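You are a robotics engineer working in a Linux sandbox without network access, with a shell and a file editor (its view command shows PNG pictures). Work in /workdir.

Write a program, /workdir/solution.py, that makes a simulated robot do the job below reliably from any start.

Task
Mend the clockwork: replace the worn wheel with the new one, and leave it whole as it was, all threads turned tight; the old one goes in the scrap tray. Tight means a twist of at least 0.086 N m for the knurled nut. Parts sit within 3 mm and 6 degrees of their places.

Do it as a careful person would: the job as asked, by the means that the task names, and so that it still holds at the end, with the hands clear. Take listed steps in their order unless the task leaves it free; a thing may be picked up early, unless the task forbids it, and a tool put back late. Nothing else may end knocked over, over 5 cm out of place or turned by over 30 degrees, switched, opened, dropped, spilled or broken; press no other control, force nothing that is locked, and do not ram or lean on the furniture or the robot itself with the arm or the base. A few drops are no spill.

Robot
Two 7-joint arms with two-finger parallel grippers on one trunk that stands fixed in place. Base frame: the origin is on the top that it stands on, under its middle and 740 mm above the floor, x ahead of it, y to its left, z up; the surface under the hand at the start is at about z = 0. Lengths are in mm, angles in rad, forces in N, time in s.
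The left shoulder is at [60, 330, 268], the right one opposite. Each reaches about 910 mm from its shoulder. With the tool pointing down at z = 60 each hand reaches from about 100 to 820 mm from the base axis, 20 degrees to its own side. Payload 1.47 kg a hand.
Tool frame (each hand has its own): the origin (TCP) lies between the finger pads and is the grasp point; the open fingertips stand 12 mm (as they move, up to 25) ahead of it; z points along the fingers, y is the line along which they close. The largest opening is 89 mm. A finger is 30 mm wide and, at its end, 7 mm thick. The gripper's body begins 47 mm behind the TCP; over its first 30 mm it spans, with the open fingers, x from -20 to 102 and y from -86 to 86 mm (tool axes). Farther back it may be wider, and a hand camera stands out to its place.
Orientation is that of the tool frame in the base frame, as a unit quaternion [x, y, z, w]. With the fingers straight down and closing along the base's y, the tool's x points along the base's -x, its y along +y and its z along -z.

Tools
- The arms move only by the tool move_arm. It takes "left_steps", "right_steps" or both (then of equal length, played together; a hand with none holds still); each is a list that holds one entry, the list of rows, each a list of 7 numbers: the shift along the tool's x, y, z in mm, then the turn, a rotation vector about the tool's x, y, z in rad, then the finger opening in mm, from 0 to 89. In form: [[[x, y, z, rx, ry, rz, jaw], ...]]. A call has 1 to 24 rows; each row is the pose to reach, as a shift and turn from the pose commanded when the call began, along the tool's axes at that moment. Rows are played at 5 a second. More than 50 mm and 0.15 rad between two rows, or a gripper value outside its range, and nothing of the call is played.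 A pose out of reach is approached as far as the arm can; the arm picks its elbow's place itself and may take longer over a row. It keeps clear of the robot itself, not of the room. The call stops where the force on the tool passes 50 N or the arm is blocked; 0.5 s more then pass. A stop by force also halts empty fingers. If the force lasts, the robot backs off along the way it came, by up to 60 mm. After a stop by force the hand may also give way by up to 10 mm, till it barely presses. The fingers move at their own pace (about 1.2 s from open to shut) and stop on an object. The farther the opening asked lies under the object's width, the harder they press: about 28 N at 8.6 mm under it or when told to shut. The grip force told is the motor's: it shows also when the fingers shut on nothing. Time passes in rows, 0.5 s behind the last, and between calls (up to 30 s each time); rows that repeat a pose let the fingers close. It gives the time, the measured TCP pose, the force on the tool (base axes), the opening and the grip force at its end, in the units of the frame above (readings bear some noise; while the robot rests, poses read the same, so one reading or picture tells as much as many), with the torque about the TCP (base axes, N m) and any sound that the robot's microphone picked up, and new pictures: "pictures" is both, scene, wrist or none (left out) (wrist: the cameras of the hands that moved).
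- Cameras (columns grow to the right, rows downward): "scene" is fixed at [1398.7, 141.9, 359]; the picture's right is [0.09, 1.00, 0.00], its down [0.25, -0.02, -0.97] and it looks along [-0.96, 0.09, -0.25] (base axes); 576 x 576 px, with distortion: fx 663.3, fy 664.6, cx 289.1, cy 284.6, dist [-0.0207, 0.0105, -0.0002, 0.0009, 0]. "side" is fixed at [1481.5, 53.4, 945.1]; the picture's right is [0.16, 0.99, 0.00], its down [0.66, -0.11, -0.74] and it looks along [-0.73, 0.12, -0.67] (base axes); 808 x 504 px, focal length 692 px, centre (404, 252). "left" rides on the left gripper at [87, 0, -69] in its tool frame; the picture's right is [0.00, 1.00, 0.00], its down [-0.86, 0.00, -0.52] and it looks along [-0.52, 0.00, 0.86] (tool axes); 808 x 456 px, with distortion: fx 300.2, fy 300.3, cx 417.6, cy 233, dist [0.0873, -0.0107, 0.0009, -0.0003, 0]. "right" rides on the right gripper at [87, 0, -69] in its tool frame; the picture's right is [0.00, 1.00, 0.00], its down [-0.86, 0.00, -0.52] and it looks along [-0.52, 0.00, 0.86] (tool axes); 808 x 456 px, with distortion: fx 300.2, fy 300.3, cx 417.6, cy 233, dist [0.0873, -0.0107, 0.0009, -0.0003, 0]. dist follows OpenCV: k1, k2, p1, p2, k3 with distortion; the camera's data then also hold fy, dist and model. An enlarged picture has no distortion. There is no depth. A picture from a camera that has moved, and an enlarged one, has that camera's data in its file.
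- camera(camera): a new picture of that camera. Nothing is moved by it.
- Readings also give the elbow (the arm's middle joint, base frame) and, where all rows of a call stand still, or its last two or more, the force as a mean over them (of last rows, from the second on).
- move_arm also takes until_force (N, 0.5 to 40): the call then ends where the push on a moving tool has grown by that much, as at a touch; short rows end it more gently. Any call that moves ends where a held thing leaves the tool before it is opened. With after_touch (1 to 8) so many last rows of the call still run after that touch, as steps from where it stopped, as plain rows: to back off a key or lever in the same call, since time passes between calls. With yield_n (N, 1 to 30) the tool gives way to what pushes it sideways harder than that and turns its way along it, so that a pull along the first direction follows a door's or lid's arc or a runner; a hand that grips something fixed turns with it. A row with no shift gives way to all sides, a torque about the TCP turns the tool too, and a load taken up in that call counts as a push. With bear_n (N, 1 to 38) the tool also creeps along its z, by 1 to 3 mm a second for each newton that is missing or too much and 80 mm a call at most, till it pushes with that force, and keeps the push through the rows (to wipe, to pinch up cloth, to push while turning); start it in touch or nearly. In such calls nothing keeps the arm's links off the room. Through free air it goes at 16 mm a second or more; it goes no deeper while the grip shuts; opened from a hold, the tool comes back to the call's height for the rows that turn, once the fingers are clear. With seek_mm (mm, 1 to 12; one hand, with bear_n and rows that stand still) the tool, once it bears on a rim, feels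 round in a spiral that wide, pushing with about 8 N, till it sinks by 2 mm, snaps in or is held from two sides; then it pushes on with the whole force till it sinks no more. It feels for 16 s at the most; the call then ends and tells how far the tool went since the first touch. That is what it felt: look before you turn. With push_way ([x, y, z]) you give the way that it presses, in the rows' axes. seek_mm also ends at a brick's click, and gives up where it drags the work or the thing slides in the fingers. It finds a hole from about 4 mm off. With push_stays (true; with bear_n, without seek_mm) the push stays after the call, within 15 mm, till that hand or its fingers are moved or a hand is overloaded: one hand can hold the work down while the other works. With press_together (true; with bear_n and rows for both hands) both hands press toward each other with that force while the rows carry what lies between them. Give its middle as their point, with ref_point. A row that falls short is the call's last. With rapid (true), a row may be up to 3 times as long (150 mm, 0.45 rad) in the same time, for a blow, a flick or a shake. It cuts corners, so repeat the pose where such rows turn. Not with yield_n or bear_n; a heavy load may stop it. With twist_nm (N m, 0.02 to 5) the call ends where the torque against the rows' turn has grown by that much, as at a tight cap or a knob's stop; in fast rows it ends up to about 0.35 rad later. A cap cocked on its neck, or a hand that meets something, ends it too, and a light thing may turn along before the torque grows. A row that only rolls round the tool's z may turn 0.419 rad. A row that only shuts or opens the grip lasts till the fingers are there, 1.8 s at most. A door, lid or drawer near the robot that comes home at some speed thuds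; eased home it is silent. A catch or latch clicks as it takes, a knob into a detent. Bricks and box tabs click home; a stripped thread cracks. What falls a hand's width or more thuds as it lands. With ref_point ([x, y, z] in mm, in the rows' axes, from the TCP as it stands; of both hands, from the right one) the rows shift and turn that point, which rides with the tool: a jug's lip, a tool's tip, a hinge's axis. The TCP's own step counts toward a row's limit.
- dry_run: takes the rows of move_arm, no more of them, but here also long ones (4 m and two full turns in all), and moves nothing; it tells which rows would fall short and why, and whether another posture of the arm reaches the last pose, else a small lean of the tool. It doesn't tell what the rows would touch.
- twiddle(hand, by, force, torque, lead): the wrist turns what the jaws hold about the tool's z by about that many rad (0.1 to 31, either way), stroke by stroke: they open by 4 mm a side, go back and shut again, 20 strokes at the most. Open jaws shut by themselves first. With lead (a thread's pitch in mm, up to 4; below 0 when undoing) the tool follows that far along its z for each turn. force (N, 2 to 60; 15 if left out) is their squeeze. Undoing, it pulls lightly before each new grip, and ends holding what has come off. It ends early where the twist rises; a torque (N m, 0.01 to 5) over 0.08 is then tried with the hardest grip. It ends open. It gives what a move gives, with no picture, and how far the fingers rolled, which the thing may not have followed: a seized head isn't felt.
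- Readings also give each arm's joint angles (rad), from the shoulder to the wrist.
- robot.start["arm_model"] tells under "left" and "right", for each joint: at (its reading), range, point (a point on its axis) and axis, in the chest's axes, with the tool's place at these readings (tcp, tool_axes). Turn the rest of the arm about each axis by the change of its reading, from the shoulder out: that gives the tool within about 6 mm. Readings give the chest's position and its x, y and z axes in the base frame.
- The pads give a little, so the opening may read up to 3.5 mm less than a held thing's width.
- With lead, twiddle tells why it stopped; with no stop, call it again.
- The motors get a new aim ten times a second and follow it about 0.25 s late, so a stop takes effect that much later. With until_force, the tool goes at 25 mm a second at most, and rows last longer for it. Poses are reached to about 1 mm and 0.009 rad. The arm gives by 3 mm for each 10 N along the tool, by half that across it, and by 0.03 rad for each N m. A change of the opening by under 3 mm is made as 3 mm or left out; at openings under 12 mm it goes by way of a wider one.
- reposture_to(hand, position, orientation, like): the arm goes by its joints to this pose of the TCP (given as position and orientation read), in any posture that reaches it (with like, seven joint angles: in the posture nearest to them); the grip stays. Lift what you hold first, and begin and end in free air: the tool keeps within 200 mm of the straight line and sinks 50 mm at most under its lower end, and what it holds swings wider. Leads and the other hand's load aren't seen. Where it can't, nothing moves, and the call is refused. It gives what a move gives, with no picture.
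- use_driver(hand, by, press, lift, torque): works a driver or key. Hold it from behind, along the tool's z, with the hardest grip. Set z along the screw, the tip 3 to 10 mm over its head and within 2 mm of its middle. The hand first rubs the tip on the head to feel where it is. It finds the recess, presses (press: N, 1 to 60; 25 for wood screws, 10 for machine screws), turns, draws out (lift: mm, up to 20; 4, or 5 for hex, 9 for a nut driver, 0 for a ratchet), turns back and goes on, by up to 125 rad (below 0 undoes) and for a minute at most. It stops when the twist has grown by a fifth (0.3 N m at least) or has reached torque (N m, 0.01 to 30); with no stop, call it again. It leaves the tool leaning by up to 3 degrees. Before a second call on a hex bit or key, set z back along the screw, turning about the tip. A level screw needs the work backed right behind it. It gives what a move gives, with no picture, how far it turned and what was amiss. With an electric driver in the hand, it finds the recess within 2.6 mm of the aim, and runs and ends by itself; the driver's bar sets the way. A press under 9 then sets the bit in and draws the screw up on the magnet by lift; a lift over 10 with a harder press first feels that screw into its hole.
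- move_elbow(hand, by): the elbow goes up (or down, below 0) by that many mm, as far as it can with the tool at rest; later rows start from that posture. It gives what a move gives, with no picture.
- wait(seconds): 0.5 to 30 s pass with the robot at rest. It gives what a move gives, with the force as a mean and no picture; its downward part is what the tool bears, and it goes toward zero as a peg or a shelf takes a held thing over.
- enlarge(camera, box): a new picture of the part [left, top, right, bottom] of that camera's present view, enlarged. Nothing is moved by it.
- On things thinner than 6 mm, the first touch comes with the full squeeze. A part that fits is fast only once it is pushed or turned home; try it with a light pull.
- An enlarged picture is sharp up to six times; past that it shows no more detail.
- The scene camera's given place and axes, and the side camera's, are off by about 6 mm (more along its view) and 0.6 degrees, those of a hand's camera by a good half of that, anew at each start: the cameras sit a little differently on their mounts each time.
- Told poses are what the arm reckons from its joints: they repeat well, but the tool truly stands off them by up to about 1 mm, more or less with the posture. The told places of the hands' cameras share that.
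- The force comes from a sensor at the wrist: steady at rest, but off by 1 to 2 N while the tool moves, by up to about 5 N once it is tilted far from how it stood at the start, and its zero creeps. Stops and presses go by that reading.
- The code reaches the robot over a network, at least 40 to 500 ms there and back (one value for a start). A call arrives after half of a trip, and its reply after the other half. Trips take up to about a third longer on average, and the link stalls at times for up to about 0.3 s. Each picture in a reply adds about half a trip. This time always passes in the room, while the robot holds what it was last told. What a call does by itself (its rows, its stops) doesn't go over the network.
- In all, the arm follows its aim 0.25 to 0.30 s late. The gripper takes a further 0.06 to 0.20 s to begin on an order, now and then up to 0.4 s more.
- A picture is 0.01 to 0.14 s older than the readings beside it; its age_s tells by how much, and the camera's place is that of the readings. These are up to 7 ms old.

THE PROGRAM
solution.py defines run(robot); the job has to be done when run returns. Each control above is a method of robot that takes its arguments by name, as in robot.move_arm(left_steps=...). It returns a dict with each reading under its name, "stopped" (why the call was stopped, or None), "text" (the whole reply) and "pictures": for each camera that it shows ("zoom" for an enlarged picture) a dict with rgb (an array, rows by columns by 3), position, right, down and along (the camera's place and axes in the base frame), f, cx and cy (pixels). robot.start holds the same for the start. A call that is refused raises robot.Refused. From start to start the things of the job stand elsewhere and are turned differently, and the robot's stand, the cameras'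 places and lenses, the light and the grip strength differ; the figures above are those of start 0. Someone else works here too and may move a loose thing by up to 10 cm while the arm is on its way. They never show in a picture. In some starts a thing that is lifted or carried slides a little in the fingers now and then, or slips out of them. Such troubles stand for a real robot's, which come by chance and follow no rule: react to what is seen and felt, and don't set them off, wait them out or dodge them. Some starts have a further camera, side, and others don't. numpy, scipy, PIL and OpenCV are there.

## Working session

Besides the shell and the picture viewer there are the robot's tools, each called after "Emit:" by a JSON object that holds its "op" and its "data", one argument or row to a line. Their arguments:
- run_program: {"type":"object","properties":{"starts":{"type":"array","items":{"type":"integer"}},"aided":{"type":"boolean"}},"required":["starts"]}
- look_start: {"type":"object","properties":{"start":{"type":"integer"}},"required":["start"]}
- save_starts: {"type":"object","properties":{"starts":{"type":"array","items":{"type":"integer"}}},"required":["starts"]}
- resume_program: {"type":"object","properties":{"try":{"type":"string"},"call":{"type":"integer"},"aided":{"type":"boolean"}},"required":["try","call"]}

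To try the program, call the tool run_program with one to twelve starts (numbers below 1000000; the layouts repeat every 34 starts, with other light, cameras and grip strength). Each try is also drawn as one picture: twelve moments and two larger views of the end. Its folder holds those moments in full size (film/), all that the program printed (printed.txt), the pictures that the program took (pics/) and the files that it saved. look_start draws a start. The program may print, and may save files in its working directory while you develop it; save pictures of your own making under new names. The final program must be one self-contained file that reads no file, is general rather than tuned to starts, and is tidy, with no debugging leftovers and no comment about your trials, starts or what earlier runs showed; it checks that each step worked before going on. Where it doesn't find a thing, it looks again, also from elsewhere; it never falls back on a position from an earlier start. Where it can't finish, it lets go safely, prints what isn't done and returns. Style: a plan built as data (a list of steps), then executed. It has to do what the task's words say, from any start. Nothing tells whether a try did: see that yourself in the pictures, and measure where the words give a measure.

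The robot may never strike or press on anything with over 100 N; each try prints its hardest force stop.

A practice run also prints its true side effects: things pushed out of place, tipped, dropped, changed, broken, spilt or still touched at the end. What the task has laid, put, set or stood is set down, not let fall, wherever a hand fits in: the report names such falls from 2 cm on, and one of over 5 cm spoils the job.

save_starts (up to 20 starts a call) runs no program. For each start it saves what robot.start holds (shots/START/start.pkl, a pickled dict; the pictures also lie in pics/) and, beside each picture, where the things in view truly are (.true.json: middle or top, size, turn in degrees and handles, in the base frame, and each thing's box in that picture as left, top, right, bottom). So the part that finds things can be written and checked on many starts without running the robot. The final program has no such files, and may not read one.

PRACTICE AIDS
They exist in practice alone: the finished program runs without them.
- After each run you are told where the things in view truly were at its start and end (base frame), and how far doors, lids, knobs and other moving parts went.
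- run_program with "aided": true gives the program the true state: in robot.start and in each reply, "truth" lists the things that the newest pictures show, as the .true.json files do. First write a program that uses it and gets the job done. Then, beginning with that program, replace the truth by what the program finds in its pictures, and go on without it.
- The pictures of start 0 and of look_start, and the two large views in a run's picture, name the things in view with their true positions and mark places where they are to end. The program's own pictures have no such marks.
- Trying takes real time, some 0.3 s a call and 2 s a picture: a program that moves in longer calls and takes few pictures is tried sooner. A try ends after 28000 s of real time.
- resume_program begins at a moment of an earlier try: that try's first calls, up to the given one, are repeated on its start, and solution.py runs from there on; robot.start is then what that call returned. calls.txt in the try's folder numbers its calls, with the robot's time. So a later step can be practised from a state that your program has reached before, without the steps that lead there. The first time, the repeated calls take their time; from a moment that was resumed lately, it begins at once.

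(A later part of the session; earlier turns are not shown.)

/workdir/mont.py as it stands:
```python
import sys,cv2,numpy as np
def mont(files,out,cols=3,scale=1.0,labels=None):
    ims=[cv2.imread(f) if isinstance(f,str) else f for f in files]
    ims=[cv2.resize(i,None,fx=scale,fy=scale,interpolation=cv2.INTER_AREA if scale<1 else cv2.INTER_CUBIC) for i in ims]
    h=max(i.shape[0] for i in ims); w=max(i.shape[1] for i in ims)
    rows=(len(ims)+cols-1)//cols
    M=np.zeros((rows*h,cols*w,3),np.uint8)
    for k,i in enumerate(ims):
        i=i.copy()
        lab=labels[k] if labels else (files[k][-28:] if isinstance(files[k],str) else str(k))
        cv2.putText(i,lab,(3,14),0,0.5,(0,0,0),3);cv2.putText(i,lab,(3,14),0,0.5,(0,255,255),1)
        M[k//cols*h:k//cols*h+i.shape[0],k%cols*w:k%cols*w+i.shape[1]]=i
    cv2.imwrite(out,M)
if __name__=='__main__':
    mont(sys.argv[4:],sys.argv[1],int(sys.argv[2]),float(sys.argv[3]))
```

Emit:
{"op": "run_program", "data": {
  "starts": [370,371,372,373,374,375,376,377,378,379,380,381]
}}

```text
start 370: the program ran to its end; ended at 842 s after 408 calls; force stops 0; side effects: none; picture: runs/051_start370/film.png
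truly, at the start (base frame, mm): barrel wheel middle [573.0, 212.0, 50.0], turned 45.0 degrees; six spoke wheel middle [598.0, 238.0, 53.0], turned 45.0 degrees; escape wheel middle [643.0, 282.0, 60.0], turned 45.0 degrees; new wheel middle [498.0, 115.0, 33.0], turned -104.0 degrees; movement bridge middle [605.0, 244.0, 85.0], turned 45.0 degrees; knurled nut middle [540.0, 179.0, 98.0], turned 45.0 degrees; knurled nut middle [670.0, 309.0, 98.0], turned 45.0 degrees; worn wheel middle [622.0, 261.0, 57.0], turned 45.0 degrees; scrap tray top [803.0, 258.0, 16.0], turned 45.0 degrees; clock leaflet middle [501.0, 468.0, 133.0], turned 42.0 degrees; clockwork middle [605.0, 244.0, 55.0], turned 45.0 degrees; green project board middle [647.0, 202.0, 16.0], turned 45.0 degrees
truly, at the end (base frame, mm): barrel wheel middle [572.0, 212.0, 50.0], turned 45.0 degrees; six spoke wheel middle [598.0, 238.0, 53.0], turned 45.0 degrees; escape wheel middle [642.0, 282.0, 60.0], turned 44.0 degrees; new wheel middle [621.0, 261.0, 57.0], turned -106.0 degrees; movement bridge middle [604.0, 243.0, 84.0], turned 45.0 degrees; knurled nut middle [539.0, 179.0, 98.0], turned 78.0 degrees; knurled nut middle [669.0, 309.0, 98.0], turned 78.0 degrees; worn wheel middle [789.0, 257.0, 32.0], turned 7.0 degrees; scrap tray top [803.0, 258.0, 16.0], turned 45.0 degrees; clockwork middle [604.0, 244.0, 55.0], turned 45.0 degrees; green project board middle [647.0, 201.0, 16.0], turned 45.0 degrees; scrap tray middle [803.0, 258.0, 23.0], turned 45.0 degrees; clock leaflet middle [501.0, 468.0, 133.0], turned 42.0 degrees
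The clockwork is mended.

start 371: the program ran to its end; ended at 850 s after 401 calls; force stops 0; side effects: none; picture: runs/051_start371/film.png
truly, at the start (base frame, mm): barrel wheel middle [502.0, 212.0, 50.0], turned 45.0 degrees; six spoke wheel middle [527.0, 238.0, 53.0], turned 45.0 degrees; escape wheel middle [572.0, 282.0, 60.0], turned 45.0 degrees; new wheel middle [451.0, 91.0, 33.0], turned 139.0 degrees; movement bridge middle [534.0, 244.0, 85.0], turned 45.0 degrees; knurled nut middle [469.0, 179.0, 98.0], turned 45.0 degrees; knurled nut middle [599.0, 309.0, 98.0], turned 45.0 degrees; worn wheel middle [551.0, 261.0, 57.0], turned 45.0 degrees; scrap tray top [732.0, 258.0, 16.0], turned 45.0 degrees; clock leaflet middle [371.0, 441.0, 133.0], turned 41.0 degrees; clockwork middle [534.0, 244.0, 55.0], turned 45.0 degrees; green project board middle [576.0, 202.0, 16.0], turned 45.0 degrees
truly, at the end (base frame, mm): barrel wheel middle [501.0, 212.0, 50.0], turned 45.0 degrees; six spoke wheel middle [527.0, 238.0, 53.0], turned 45.0 degrees; escape wheel middle [571.0, 282.0, 60.0], turned 45.0 degrees; new wheel middle [550.0, 261.0, 57.0], turned 139.0 degrees; movement bridge middle [533.0, 244.0, 84.0], turned 45.0 degrees; knurled nut middle [468.0, 179.0, 98.0], turned 80.0 degrees; knurled nut middle [598.0, 309.0, 98.0], turned 77.0 degrees; worn wheel middle [720.0, 258.0, 37.0], turned 0.0 degrees; scrap tray top [732.0, 258.0, 16.0], turned 45.0 degrees; clockwork middle [533.0, 244.0, 55.0], turned 45.0 degrees; green project board middle [576.0, 202.0, 16.0], turned 45.0 degrees; scrap tray middle [732.0, 258.0, 23.0], turned 45.0 degrees; clock leaflet middle [371.0, 441.0, 133.0], turned 41.0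 degrees
The clockwork is mended.

start 372: the program ran to its end; ended at 841 s after 451 calls; force stops 0; side effects: none; picture: runs/051_start372/film.png
truly, at the start (base frame, mm): barrel wheel middle [537.0, 247.0, 50.0], turned 45.0 degrees; six spoke wheel middle [563.0, 273.0, 53.0], turned 45.0 degrees; escape wheel middle [607.0, 317.0, 60.0], turned 45.0 degrees; new wheel middle [552.0, 122.0, 33.0], turned 81.0 degrees; movement bridge middle [569.0, 279.0, 85.0], turned 45.0 degrees; knurled nut middle [504.0, 214.0, 98.0], turned 45.0 degrees; knurled nut middle [634.0, 344.0, 98.0], turned 45.0 degrees; worn wheel middle [586.0, 296.0, 57.0], turned 45.0 degrees; scrap tray top [700.0, 208.0, 16.0], turned -162.0 degrees; clock leaflet middle [404.0, 444.0, 82.0], turned 51.0 degrees; clockwork middle [569.0, 279.0, 55.0], turned 45.0 degrees; green project board middle [612.0, 237.0, 16.0], turned 45.0 degrees
truly, at the end (base frame, mm): barrel wheel middle [537.0, 248.0, 50.0], turned 45.0 degrees; six spoke wheel middle [563.0, 273.0, 53.0], turned 45.0 degrees; escape wheel middle [607.0, 318.0, 60.0], turned 45.0 degrees; new wheel middle [586.0, 296.0, 57.0], turned 126.0 degrees; movement bridge middle [569.0, 280.0, 84.0], turned 45.0 degrees; knurled nut middle [504.0, 214.0, 98.0], turned 78.0 degrees; knurled nut middle [634.0, 344.0, 98.0], turned 77.0 degrees; worn wheel middle [691.0, 209.0, 37.0], turned 0.0 degrees; scrap tray top [700.0, 208.0, 16.0], turned -162.0 degrees; scrap tray middle [700.0, 208.0, 23.0], turned -162.0 degrees; clockwork middle [569.0, 279.0, 55.0], turned 45.0 degrees; green project board middle [612.0, 237.0, 16.0], turned 45.0 degrees; clock leaflet middle [404.0, 445.0, 82.0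], turned 51.0 degrees
unscrew the far nut: it slipped out of the fingers
refit the bridge: it slipped out of the fingers
The clockwork is mended.

start 373: the program ran to its end; ended at 796 s after 406 calls; force stops 0; side effects: none; picture: runs/051_start373/film.png
truly, at the start (base frame, mm): barrel wheel middle [502.0, 212.0, 50.0], turned 45.0 degrees; six spoke wheel middle [528.0, 238.0, 53.0], turned 45.0 degrees; escape wheel middle [572.0, 282.0, 60.0], turned 45.0 degrees; new wheel middle [481.0, -45.0, 21.0], turned 90.0 degrees; movement bridge middle [534.0, 244.0, 85.0], turned 45.0 degrees; knurled nut middle [469.0, 179.0, 98.0], turned 45.0 degrees; knurled nut middle [599.0, 309.0, 98.0], turned 45.0 degrees; worn wheel middle [551.0, 261.0, 57.0], turned 45.0 degrees; scrap tray top [732.0, 258.0, 16.0], turned 45.0 degrees; clock leaflet middle [384.0, 431.0, 133.0], turned 35.0 degrees; clockwork middle [534.0, 244.0, 55.0], turned 45.0 degrees; green project board middle [576.0, 202.0, 16.0], turned 45.0 degrees; scrap tray middle [732.0, 258.0, 23.0], turned 45.0 degrees
truly, at the end (base frame, mm): barrel wheel middle [502.0, 212.0, 50.0], turned 45.0 degrees; six spoke wheel middle [527.0, 238.0, 53.0], turned 45.0 degrees; escape wheel middle [572.0, 282.0, 60.0], turned 45.0 degrees; new wheel middle [550.0, 261.0, 57.0], turned 90.0 degrees; movement bridge middle [533.0, 244.0, 84.0], turned 45.0 degrees; knurled nut middle [468.0, 179.0, 98.0], turned 76.0 degrees; knurled nut middle [598.0, 309.0, 98.0], turned 76.0 degrees; worn wheel middle [722.0, 258.0, 37.0], turned 0.0 degrees; scrap tray top [732.0, 258.0, 16.0], turned 45.0 degrees; clockwork middle [533.0, 244.0, 55.0], turned 45.0 degrees; green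 project board middle [576.0, 202.0, 16.0], turned 45.0 degrees; scrap tray middle [732.0, 258.0, 23.0], turned 45.0 degrees; clock leaflet middle [384.0, 431.0, 133.0], turned 35.0 degrees
The clockwork is mended.

start 374: the program ran to its end; ended at 842 s after 417 calls; force stops 0; side effects: none; picture: runs/051_start374/film.png
truly, at the start (base frame, mm): barrel wheel middle [573.0, 212.0, 50.0], turned 45.0 degrees; six spoke wheel middle [598.0, 238.0, 53.0], turned 45.0 degrees; escape wheel middle [643.0, 282.0, 60.0], turned 45.0 degrees; new wheel middle [518.0, -35.0, 21.0], turned -85.0 degrees; movement bridge middle [605.0, 244.0, 85.0], turned 45.0 degrees; knurled nut middle [540.0, 179.0, 98.0], turned 45.0 degrees; knurled nut middle [670.0, 309.0, 98.0], turned 45.0 degrees; worn wheel middle [622.0, 261.0, 57.0], turned 45.0 degrees; scrap tray top [803.0, 258.0, 16.0], turned 45.0 degrees; clock leaflet middle [479.0, 473.0, 133.0], turned 34.0 degrees; clockwork middle [605.0, 244.0, 55.0], turned 45.0 degrees; green project board middle [647.0, 202.0, 16.0], turned 45.0 degrees; scrap tray middle [803.0, 258.0, 23.0], turned 45.0 degrees
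truly, at the end (base frame, mm): barrel wheel middle [573.0, 212.0, 50.0], turned 45.0 degrees; six spoke wheel middle [598.0, 237.0, 53.0], turned 45.0 degrees; escape wheel middle [643.0, 282.0, 60.0], turned 45.0 degrees; new wheel middle [622.0, 261.0, 57.0], turned -84.0 degrees; movement bridge middle [605.0, 243.0, 84.0], turned 45.0 degrees; knurled nut middle [539.0, 179.0, 98.0], turned 78.0 degrees; knurled nut middle [670.0, 309.0, 98.0], turned 77.0 degrees; worn wheel middle [786.0, 258.0, 32.0], turned 7.0 degrees; scrap tray top [803.0, 258.0, 16.0], turned 45.0 degrees; clockwork middle [604.0, 244.0, 55.0], turned 45.0 degrees; green project board middle [647.0, 201.0, 16.0], turned 45.0 degrees; scrap tray middle [803.0, 258.0, 23.0], turned 45.0 degrees; clock leaflet middle [479.0, 473.0, 133.0], turned 34.0 degrees
The clockwork is mended.

start 375: the program ran to its end; ended at 947 s after 411 calls; force stops 0; side effects: none; picture: runs/051_start375/film.png
truly, at the start (base frame, mm): barrel wheel middle [502.0, 212.0, 50.0], turned 45.0 degrees; six spoke wheel middle [528.0, 238.0, 53.0], turned 45.0 degrees; escape wheel middle [572.0, 282.0, 60.0], turned 45.0 degrees; new wheel middle [521.0, 78.0, 33.0], turned 89.0 degrees; movement bridge middle [534.0, 244.0, 85.0], turned 45.0 degrees; knurled nut middle [469.0, 179.0, 98.0], turned 45.0 degrees; knurled nut middle [599.0, 309.0, 98.0], turned 45.0 degrees; worn wheel middle [551.0, 261.0, 57.0], turned 45.0 degrees; scrap tray top [672.0, 191.0, 16.0], turned -71.0 degrees; clock leaflet middle [349.0, 448.0, 133.0], turned 56.0 degrees; clockwork middle [534.0, 244.0, 55.0], turned 45.0 degrees; green project board middle [576.0, 202.0, 16.0], turned 45.0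 degrees; scrap tray middle [672.0, 191.0, 23.0], turned -71.0 degrees
truly, at the end (base frame, mm): barrel wheel middle [502.0, 212.0, 50.0], turned 45.0 degrees; six spoke wheel middle [527.0, 238.0, 53.0], turned 45.0 degrees; escape wheel middle [572.0, 282.0, 60.0], turned 44.0 degrees; new wheel middle [551.0, 261.0, 57.0], turned 90.0 degrees; movement bridge middle [534.0, 244.0, 84.0], turned 45.0 degrees; knurled nut middle [468.0, 179.0, 98.0], turned 163.0 degrees; knurled nut middle [599.0, 309.0, 98.0], turned 77.0 degrees; worn wheel middle [663.0, 193.0, 37.0], turned 0.0 degrees; scrap tray top [672.0, 191.0, 16.0], turned -71.0 degrees; scrap tray middle [672.0, 191.0, 23.0], turned -71.0 degrees; clockwork middle [534.0, 244.0, 55.0], turned 45.0 degrees; green project board middle [576.0, 201.0, 16.0], turned 45.0 degrees; clock leaflet middle [349.0, 448.0, 133.0], turned 56.0 degrees
screw the near nut tight: the near nut does not stand where it stood
The clockwork is mended.

start 376: the program ran to its end; ended at 900 s after 396 calls; force stops 0; side effects: none; picture: runs/051_start376/film.png
truly, at the start (base frame, mm): barrel wheel middle [537.0, 248.0, 50.0], turned 45.0 degrees; six spoke wheel middle [563.0, 273.0, 53.0], turned 45.0 degrees; escape wheel middle [607.0, 318.0, 60.0], turned 45.0 degrees; new wheel middle [470.0, 101.0, 33.0], turned -36.0 degrees; movement bridge middle [569.0, 279.0, 85.0], turned 45.0 degrees; knurled nut middle [504.0, 214.0, 98.0], turned 45.0 degrees; knurled nut middle [634.0, 344.0, 98.0], turned 45.0 degrees; worn wheel middle [586.0, 296.0, 57.0], turned 45.0 degrees; scrap tray top [767.0, 294.0, 16.0], turned 45.0 degrees; clock leaflet middle [358.0, 401.0, 133.0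], turned 39.0 degrees; clockwork middle [569.0, 279.0, 55.0], turned 45.0 degrees; green project board middle [612.0, 237.0, 16.0], turned 45.0 degrees
truly, at the end (base frame, mm): barrel wheel middle [537.0, 247.0, 50.0], turned 45.0 degrees; six spoke wheel middle [562.0, 273.0, 53.0], turned 45.0 degrees; escape wheel middle [607.0, 317.0, 60.0], turned 45.0 degrees; new wheel middle [586.0, 296.0, 57.0], turned -37.0 degrees; movement bridge middle [569.0, 279.0, 84.0], turned 45.0 degrees; knurled nut middle [504.0, 214.0, 98.0], turned 76.0 degrees; knurled nut middle [634.0, 344.0, 98.0], turned 74.0 degrees; worn wheel middle [762.0, 290.0, 37.0], turned 0.0 degrees; scrap tray top [767.0, 293.0, 16.0], turned 45.0 degrees; clockwork middle [569.0, 279.0, 55.0], turned 45.0 degrees; green project board middle [612.0, 237.0, 16.0], turned 45.0 degrees; scrap tray middle [767.0, 293.0, 23.0], turned 45.0 degrees; clock leaflet middle [358.0, 401.0, 133.0], turned 39.0 degrees
The clockwork is mended.

start 377: the program ran to its end; ended at 868 s after 421 calls; force stops 0; side effects: none; picture: runs/051_start377/film.png
truly, at the start (base frame, mm): barrel wheel middle [431.0, 212.0, 50.0], turned 45.0 degrees; six spoke wheel middle [457.0, 238.0, 53.0], turned 45.0 degrees; escape wheel middle [501.0, 282.0, 60.0], turned 45.0 degrees; new wheel middle [372.0, 58.0, 33.0], turned -149.0 degrees; movement bridge middle [463.0, 244.0, 85.0], turned 45.0 degrees; knurled nut middle [398.0, 179.0, 98.0], turned 45.0 degrees; knurled nut middle [528.0, 309.0, 98.0], turned 45.0 degrees; worn wheel middle [480.0, 261.0, 57.0], turned 45.0 degrees; scrap tray top [661.0, 258.0, 16.0], turned 45.0 degrees; clock leaflet middle [323.0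, 499.0, 133.0], turned 29.0 degrees; clockwork middle [463.0, 244.0, 55.0], turned 45.0 degrees; green project board middle [506.0, 202.0, 16.0], turned 45.0 degrees
truly, at the end (base frame, mm): barrel wheel middle [432.0, 212.0, 50.0], turned 45.0 degrees; six spoke wheel middle [457.0, 237.0, 53.0], turned 45.0 degrees; escape wheel middle [501.0, 282.0, 60.0], turned 44.0 degrees; new wheel middle [480.0, 260.0, 57.0], turned -149.0 degrees; movement bridge middle [464.0, 243.0, 84.0], turned 45.0 degrees; knurled nut middle [398.0, 178.0, 98.0], turned 77.0 degrees; knurled nut middle [528.0, 309.0, 98.0], turned 78.0 degrees; worn wheel middle [651.0, 258.0, 37.0], turned 0.0 degrees; scrap tray top [661.0, 258.0, 16.0], turned 45.0 degrees; clockwork middle [463.0, 244.0, 55.0], turned 45.0 degrees; green project board middle [506.0, 201.0, 16.0], turned 45.0 degrees; scrap tray middle [661.0, 258.0, 23.0], turned 45.0 degrees; clock leaflet middle [323.0, 499.0, 133.0], turned 29.0 degrees
The clockwork is mended.

start 378: the program ran to its end; ended at 829 s after 403 calls; force stops 0; side effects: none; picture: runs/051_start378/film.png
truly, at the start (base frame, mm): barrel wheel middle [502.0, 212.0, 50.0], turned 45.0 degrees; six spoke wheel middle [527.0, 238.0, 53.0], turned 45.0 degrees; escape wheel middle [572.0, 282.0, 60.0], turned 45.0 degrees; new wheel middle [489.0, 24.0, 33.0], turned -156.0 degrees; movement bridge middle [534.0, 244.0, 85.0], turned 45.0 degrees; knurled nut middle [469.0, 179.0, 98.0], turned 45.0 degrees; knurled nut middle [599.0, 309.0, 98.0], turned 45.0 degrees; worn wheel middle [551.0, 261.0, 57.0], turned 45.0 degrees; scrap tray top [732.0, 258.0, 16.0], turned 45.0 degrees; clock leaflet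 middle [393.0, 441.0, 133.0], turned 38.0 degrees; clockwork middle [534.0, 244.0, 55.0], turned 45.0 degrees; green project board middle [576.0, 202.0, 16.0], turned 45.0 degrees
truly, at the end (base frame, mm): barrel wheel middle [502.0, 212.0, 50.0], turned 45.0 degrees; six spoke wheel middle [527.0, 238.0, 53.0], turned 45.0 degrees; escape wheel middle [572.0, 282.0, 60.0], turned 45.0 degrees; new wheel middle [550.0, 261.0, 57.0], turned -156.0 degrees; movement bridge middle [534.0, 244.0, 84.0], turned 45.0 degrees; knurled nut middle [469.0, 179.0, 98.0], turned 76.0 degrees; knurled nut middle [599.0, 309.0, 98.0], turned 76.0 degrees; worn wheel middle [720.0, 258.0, 37.0], turned 0.0 degrees; scrap tray top [732.0, 258.0, 16.0], turned 45.0 degrees; clockwork middle [534.0, 244.0, 55.0], turned 45.0 degrees; green project board middle [576.0, 202.0, 16.0], turned 45.0 degrees; scrap tray middle [732.0, 258.0, 23.0], turned 45.0 degrees; clock leaflet middle [393.0, 441.0, 133.0], turned 38.0 degrees
The clockwork is mended.

start 379: the program ran to its end; ended at 789 s after 398 calls; force stops 0; side effects: none; picture: runs/051_start379/film.png
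truly, at the start (base frame, mm): barrel wheel middle [537.0, 177.0, 50.0], turned 45.0 degrees; six spoke wheel middle [563.0, 202.0, 53.0], turned 45.0 degrees; escape wheel middle [607.0, 247.0, 60.0], turned 45.0 degrees; new wheel middle [444.0, 10.0, 21.0], turned -100.0 degrees; movement bridge middle [569.0, 209.0, 85.0], turned 45.0 degrees; knurled nut middle [504.0, 144.0, 98.0], turned 45.0 degrees; knurled nut middle [634.0, 274.0, 98.0], turned 45.0 degrees; worn wheel middle [586.0, 226.0, 57.0], turned 45.0 degrees; scrap tray top [767.0, 223.0, 16.0], turned 45.0 degrees; clock leaflet middle [456.0, 466.0, 133.0], turned 46.0 degrees; clockwork middle [569.0, 209.0, 55.0], turned 45.0 degrees; green project board middle [612.0, 166.0, 16.0], turned 45.0 degrees
truly, at the end (base frame, mm): barrel wheel middle [537.0, 177.0, 50.0], turned 45.0 degrees; six spoke wheel middle [563.0, 202.0, 53.0], turned 45.0 degrees; escape wheel middle [607.0, 247.0, 60.0], turned 44.0 degrees; new wheel middle [586.0, 226.0, 57.0], turned -100.0 degrees; movement bridge middle [569.0, 209.0, 84.0], turned 45.0 degrees; knurled nut middle [504.0, 144.0, 98.0], turned 81.0 degrees; knurled nut middle [634.0, 274.0, 98.0], turned 81.0 degrees; worn wheel middle [763.0, 221.0, 37.0], turned 1.0 degrees; scrap tray top [767.0, 223.0, 16.0], turned 45.0 degrees; clockwork middle [569.0, 209.0, 55.0], turned 45.0 degrees; green project board middle [612.0, 166.0, 16.0], turned 45.0 degrees; scrap tray middle [767.0, 223.0, 23.0], turned 45.0 degrees; clock leaflet middle [456.0, 466.0, 133.0], turned 46.0 degrees
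The clockwork is mended.

start 380: the program ran to its end; ended at 830 s after 427 calls; force stops 0; side effects: none; picture: runs/051_start380/film.png
truly, at the start (base frame, mm): barrel wheel middle [502.0, 283.0, 50.0], turned 45.0 degrees; six spoke wheel middle [527.0, 308.0, 53.0], turned 45.0 degrees; escape wheel middle [572.0, 353.0, 60.0], turned 45.0 degrees; new wheel middle [411.0, 192.0, 33.0], turned -129.0 degrees; movement bridge middle [534.0, 315.0, 85.0], turned 45.0 degrees; knurled nut middle [469.0, 250.0, 98.0], turned 45.0 degrees; knurled nut middle [599.0, 380.0, 98.0], turned 45.0 degrees; worn wheel middle [551.0, 332.0, 57.0], turned 45.0 degrees; scrap tray top [732.0, 329.0, 16.0], turned 45.0 degrees; clock leaflet middle [327.0, 489.0, 133.0], turned 44.0 degrees; clockwork middle [534.0, 315.0, 55.0], turned 45.0 degrees; green project board middle [576.0, 272.0, 16.0], turned 45.0 degrees
truly, at the end (base frame, mm): barrel wheel middle [502.0, 283.0, 50.0], turned 45.0 degrees; six spoke wheel middle [527.0, 308.0, 53.0], turned 45.0 degrees; escape wheel middle [572.0, 353.0, 60.0], turned 45.0 degrees; new wheel middle [551.0, 332.0, 57.0], turned -128.0 degrees; movement bridge middle [534.0, 315.0, 84.0], turned 45.0 degrees; knurled nut middle [469.0, 250.0, 98.0], turned 81.0 degrees; knurled nut middle [599.0, 380.0, 98.0], turned 80.0 degrees; worn wheel middle [721.0, 326.0, 37.0], turned 0.0 degrees; scrap tray top [732.0, 329.0, 16.0], turned 45.0 degrees; clockwork middle [534.0, 315.0, 55.0], turned 45.0 degrees; green project board middle [576.0, 272.0, 16.0], turned 45.0 degrees; scrap tray middle [732.0, 329.0, 23.0], turned 45.0 degrees; clock leaflet middle [327.0, 489.0, 133.0], turned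 44.0 degrees
The clockwork is mended.

start 381: the program ran to its end; ended at 958 s after 416 calls; force stops 0; side effects: none; picture: runs/051_start381/film.png
truly, at the start (base frame, mm): barrel wheel middle [396.0, 248.0, 50.0], turned 45.0 degrees; six spoke wheel middle [421.0, 273.0, 53.0], turned 45.0 degrees; escape wheel middle [466.0, 318.0, 60.0], turned 45.0 degrees; new wheel middle [458.0, 103.0, 33.0], turned 38.0 degrees; movement bridge middle [428.0, 279.0, 85.0], turned 45.0 degrees; knurled nut middle [363.0, 214.0, 98.0], turned 45.0 degrees; knurled nut middle [493.0, 344.0, 98.0], turned 45.0 degrees; worn wheel middle [445.0, 296.0, 57.0], turned 45.0 degrees; scrap tray top [626.0, 294.0, 16.0], turned 45.0 degrees; clock leaflet middle [326.0, 507.0, 133.0], turned 37.0 degrees; clockwork middle [428.0, 279.0, 55.0], turned 45.0 degrees; green project board middle [470.0, 237.0, 16.0], turned 45.0 degrees; scrap tray middle [626.0, 294.0, 23.0], turned 45.0 degrees
truly, at the end (base frame, mm): barrel wheel middle [395.0, 248.0, 50.0], turned 45.0 degrees; six spoke wheel middle [421.0, 273.0, 53.0], turned 45.0 degrees; escape wheel middle [466.0, 318.0, 60.0], turned 42.0 degrees; new wheel middle [444.0, 297.0, 57.0], turned 33.0 degrees; movement bridge middle [428.0, 279.0, 84.0], turned 45.0 degrees; knurled nut middle [362.0, 214.0, 98.0], turned 78.0 degrees; knurled nut middle [492.0, 345.0, 98.0], turned 76.0 degrees; worn wheel middle [615.0, 292.0, 37.0], turned -3.0 degrees; scrap tray top [625.0, 294.0, 16.0], turned 45.0 degrees; clockwork middle [427.0, 279.0, 55.0], turned 45.0 degrees; green project board middle [470.0, 237.0, 16.0], turned 45.0 degrees; scrap tray middle [625.0, 294.0, 23.0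], turned 45.0 degrees; clock leaflet middle [326.0, 507.0, 133.0], turned 37.0 degrees
The clockwork is mended.
```

```bash
cd /workdir && md5sum solution.py runs/051_start381/solution.py; grep -n -E "^(import|from) |open\(|pickle|truth" solution.py; python3 - <<'EOF'
import glob, sys, cv2, numpy as np
sys.path.insert(0,'x'); sys.dont_write_bytecode=True
from mont import mont
ims=[];labs=[]
for d in sorted(glob.glob('runs/051_start*')):
    p=sorted(glob.glob(d+'/pics/*_left.png'))[-1]
    ims.append(cv2.imread(p)); labs.append(d[-3:])
mont(ims,'v/a.png',4,0.4,labs)
EOF
python3 -c "
from PIL import Image
import glob
ims=[Image.open(f'runs/051_start{s}/film.png') for s in (372,374)]
W=ims[0].size[0]
o=Image.new('RGB',(1200,400))
for i,m in enumerate(ims): o.paste(m.crop((W-320+60,400,W-60,600)).resize((520,400),Image.LANCZOS),(i*600,0))
o.save('v/b.png')"
```

```text
9a4b02b835a4519ff803c475950d8097  solution.py
9a4b02b835a4519ff803c475950d8097  runs/051_start381/solution.py
7:from contextlib import suppress
8:from dataclasses import dataclass, replace
9:from itertools import cycle, islice, product
11:import cv2
12:import numpy as np
13:from scipy.optimize import least_squares, minimize
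14:from scipy.spatial.transform import Rotation
1218:                self.set_down_in_open(pointing_down(self.clock.yaw - 90))
1223:                self.set_down_in_open(self.raising_axes())
1288:    def set_down_in_open(self, axes):
```

View /workdir/v/a.png

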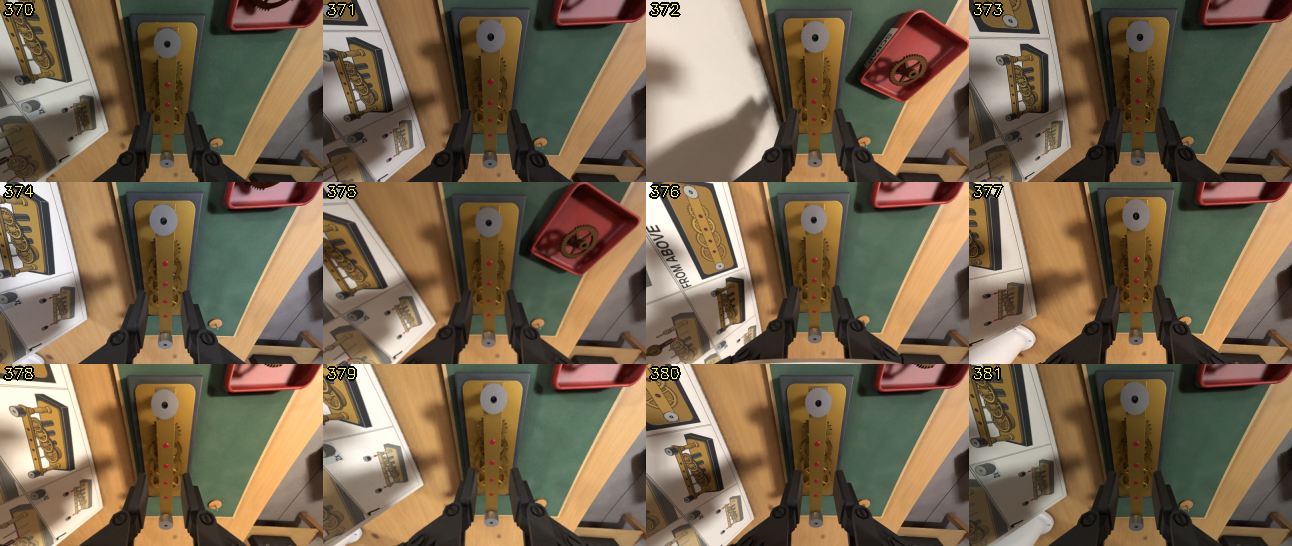

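View /workdir/v/b.png

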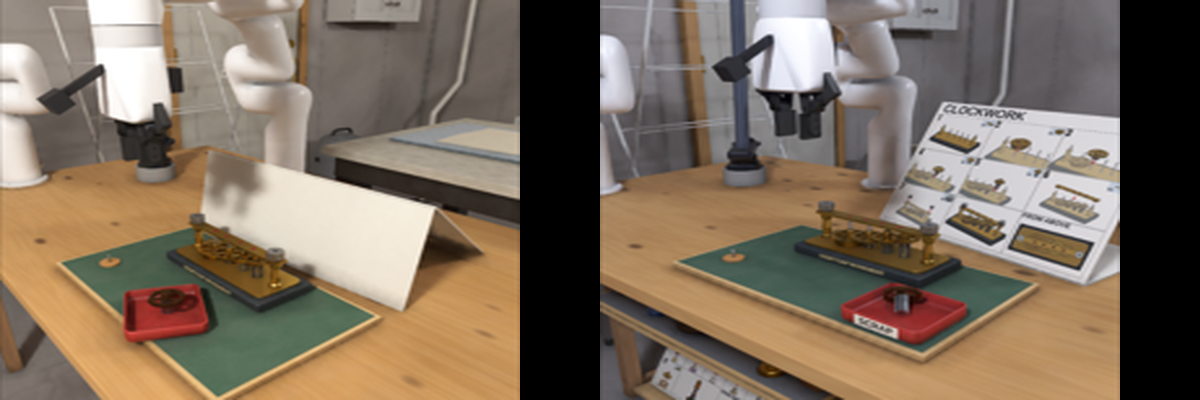

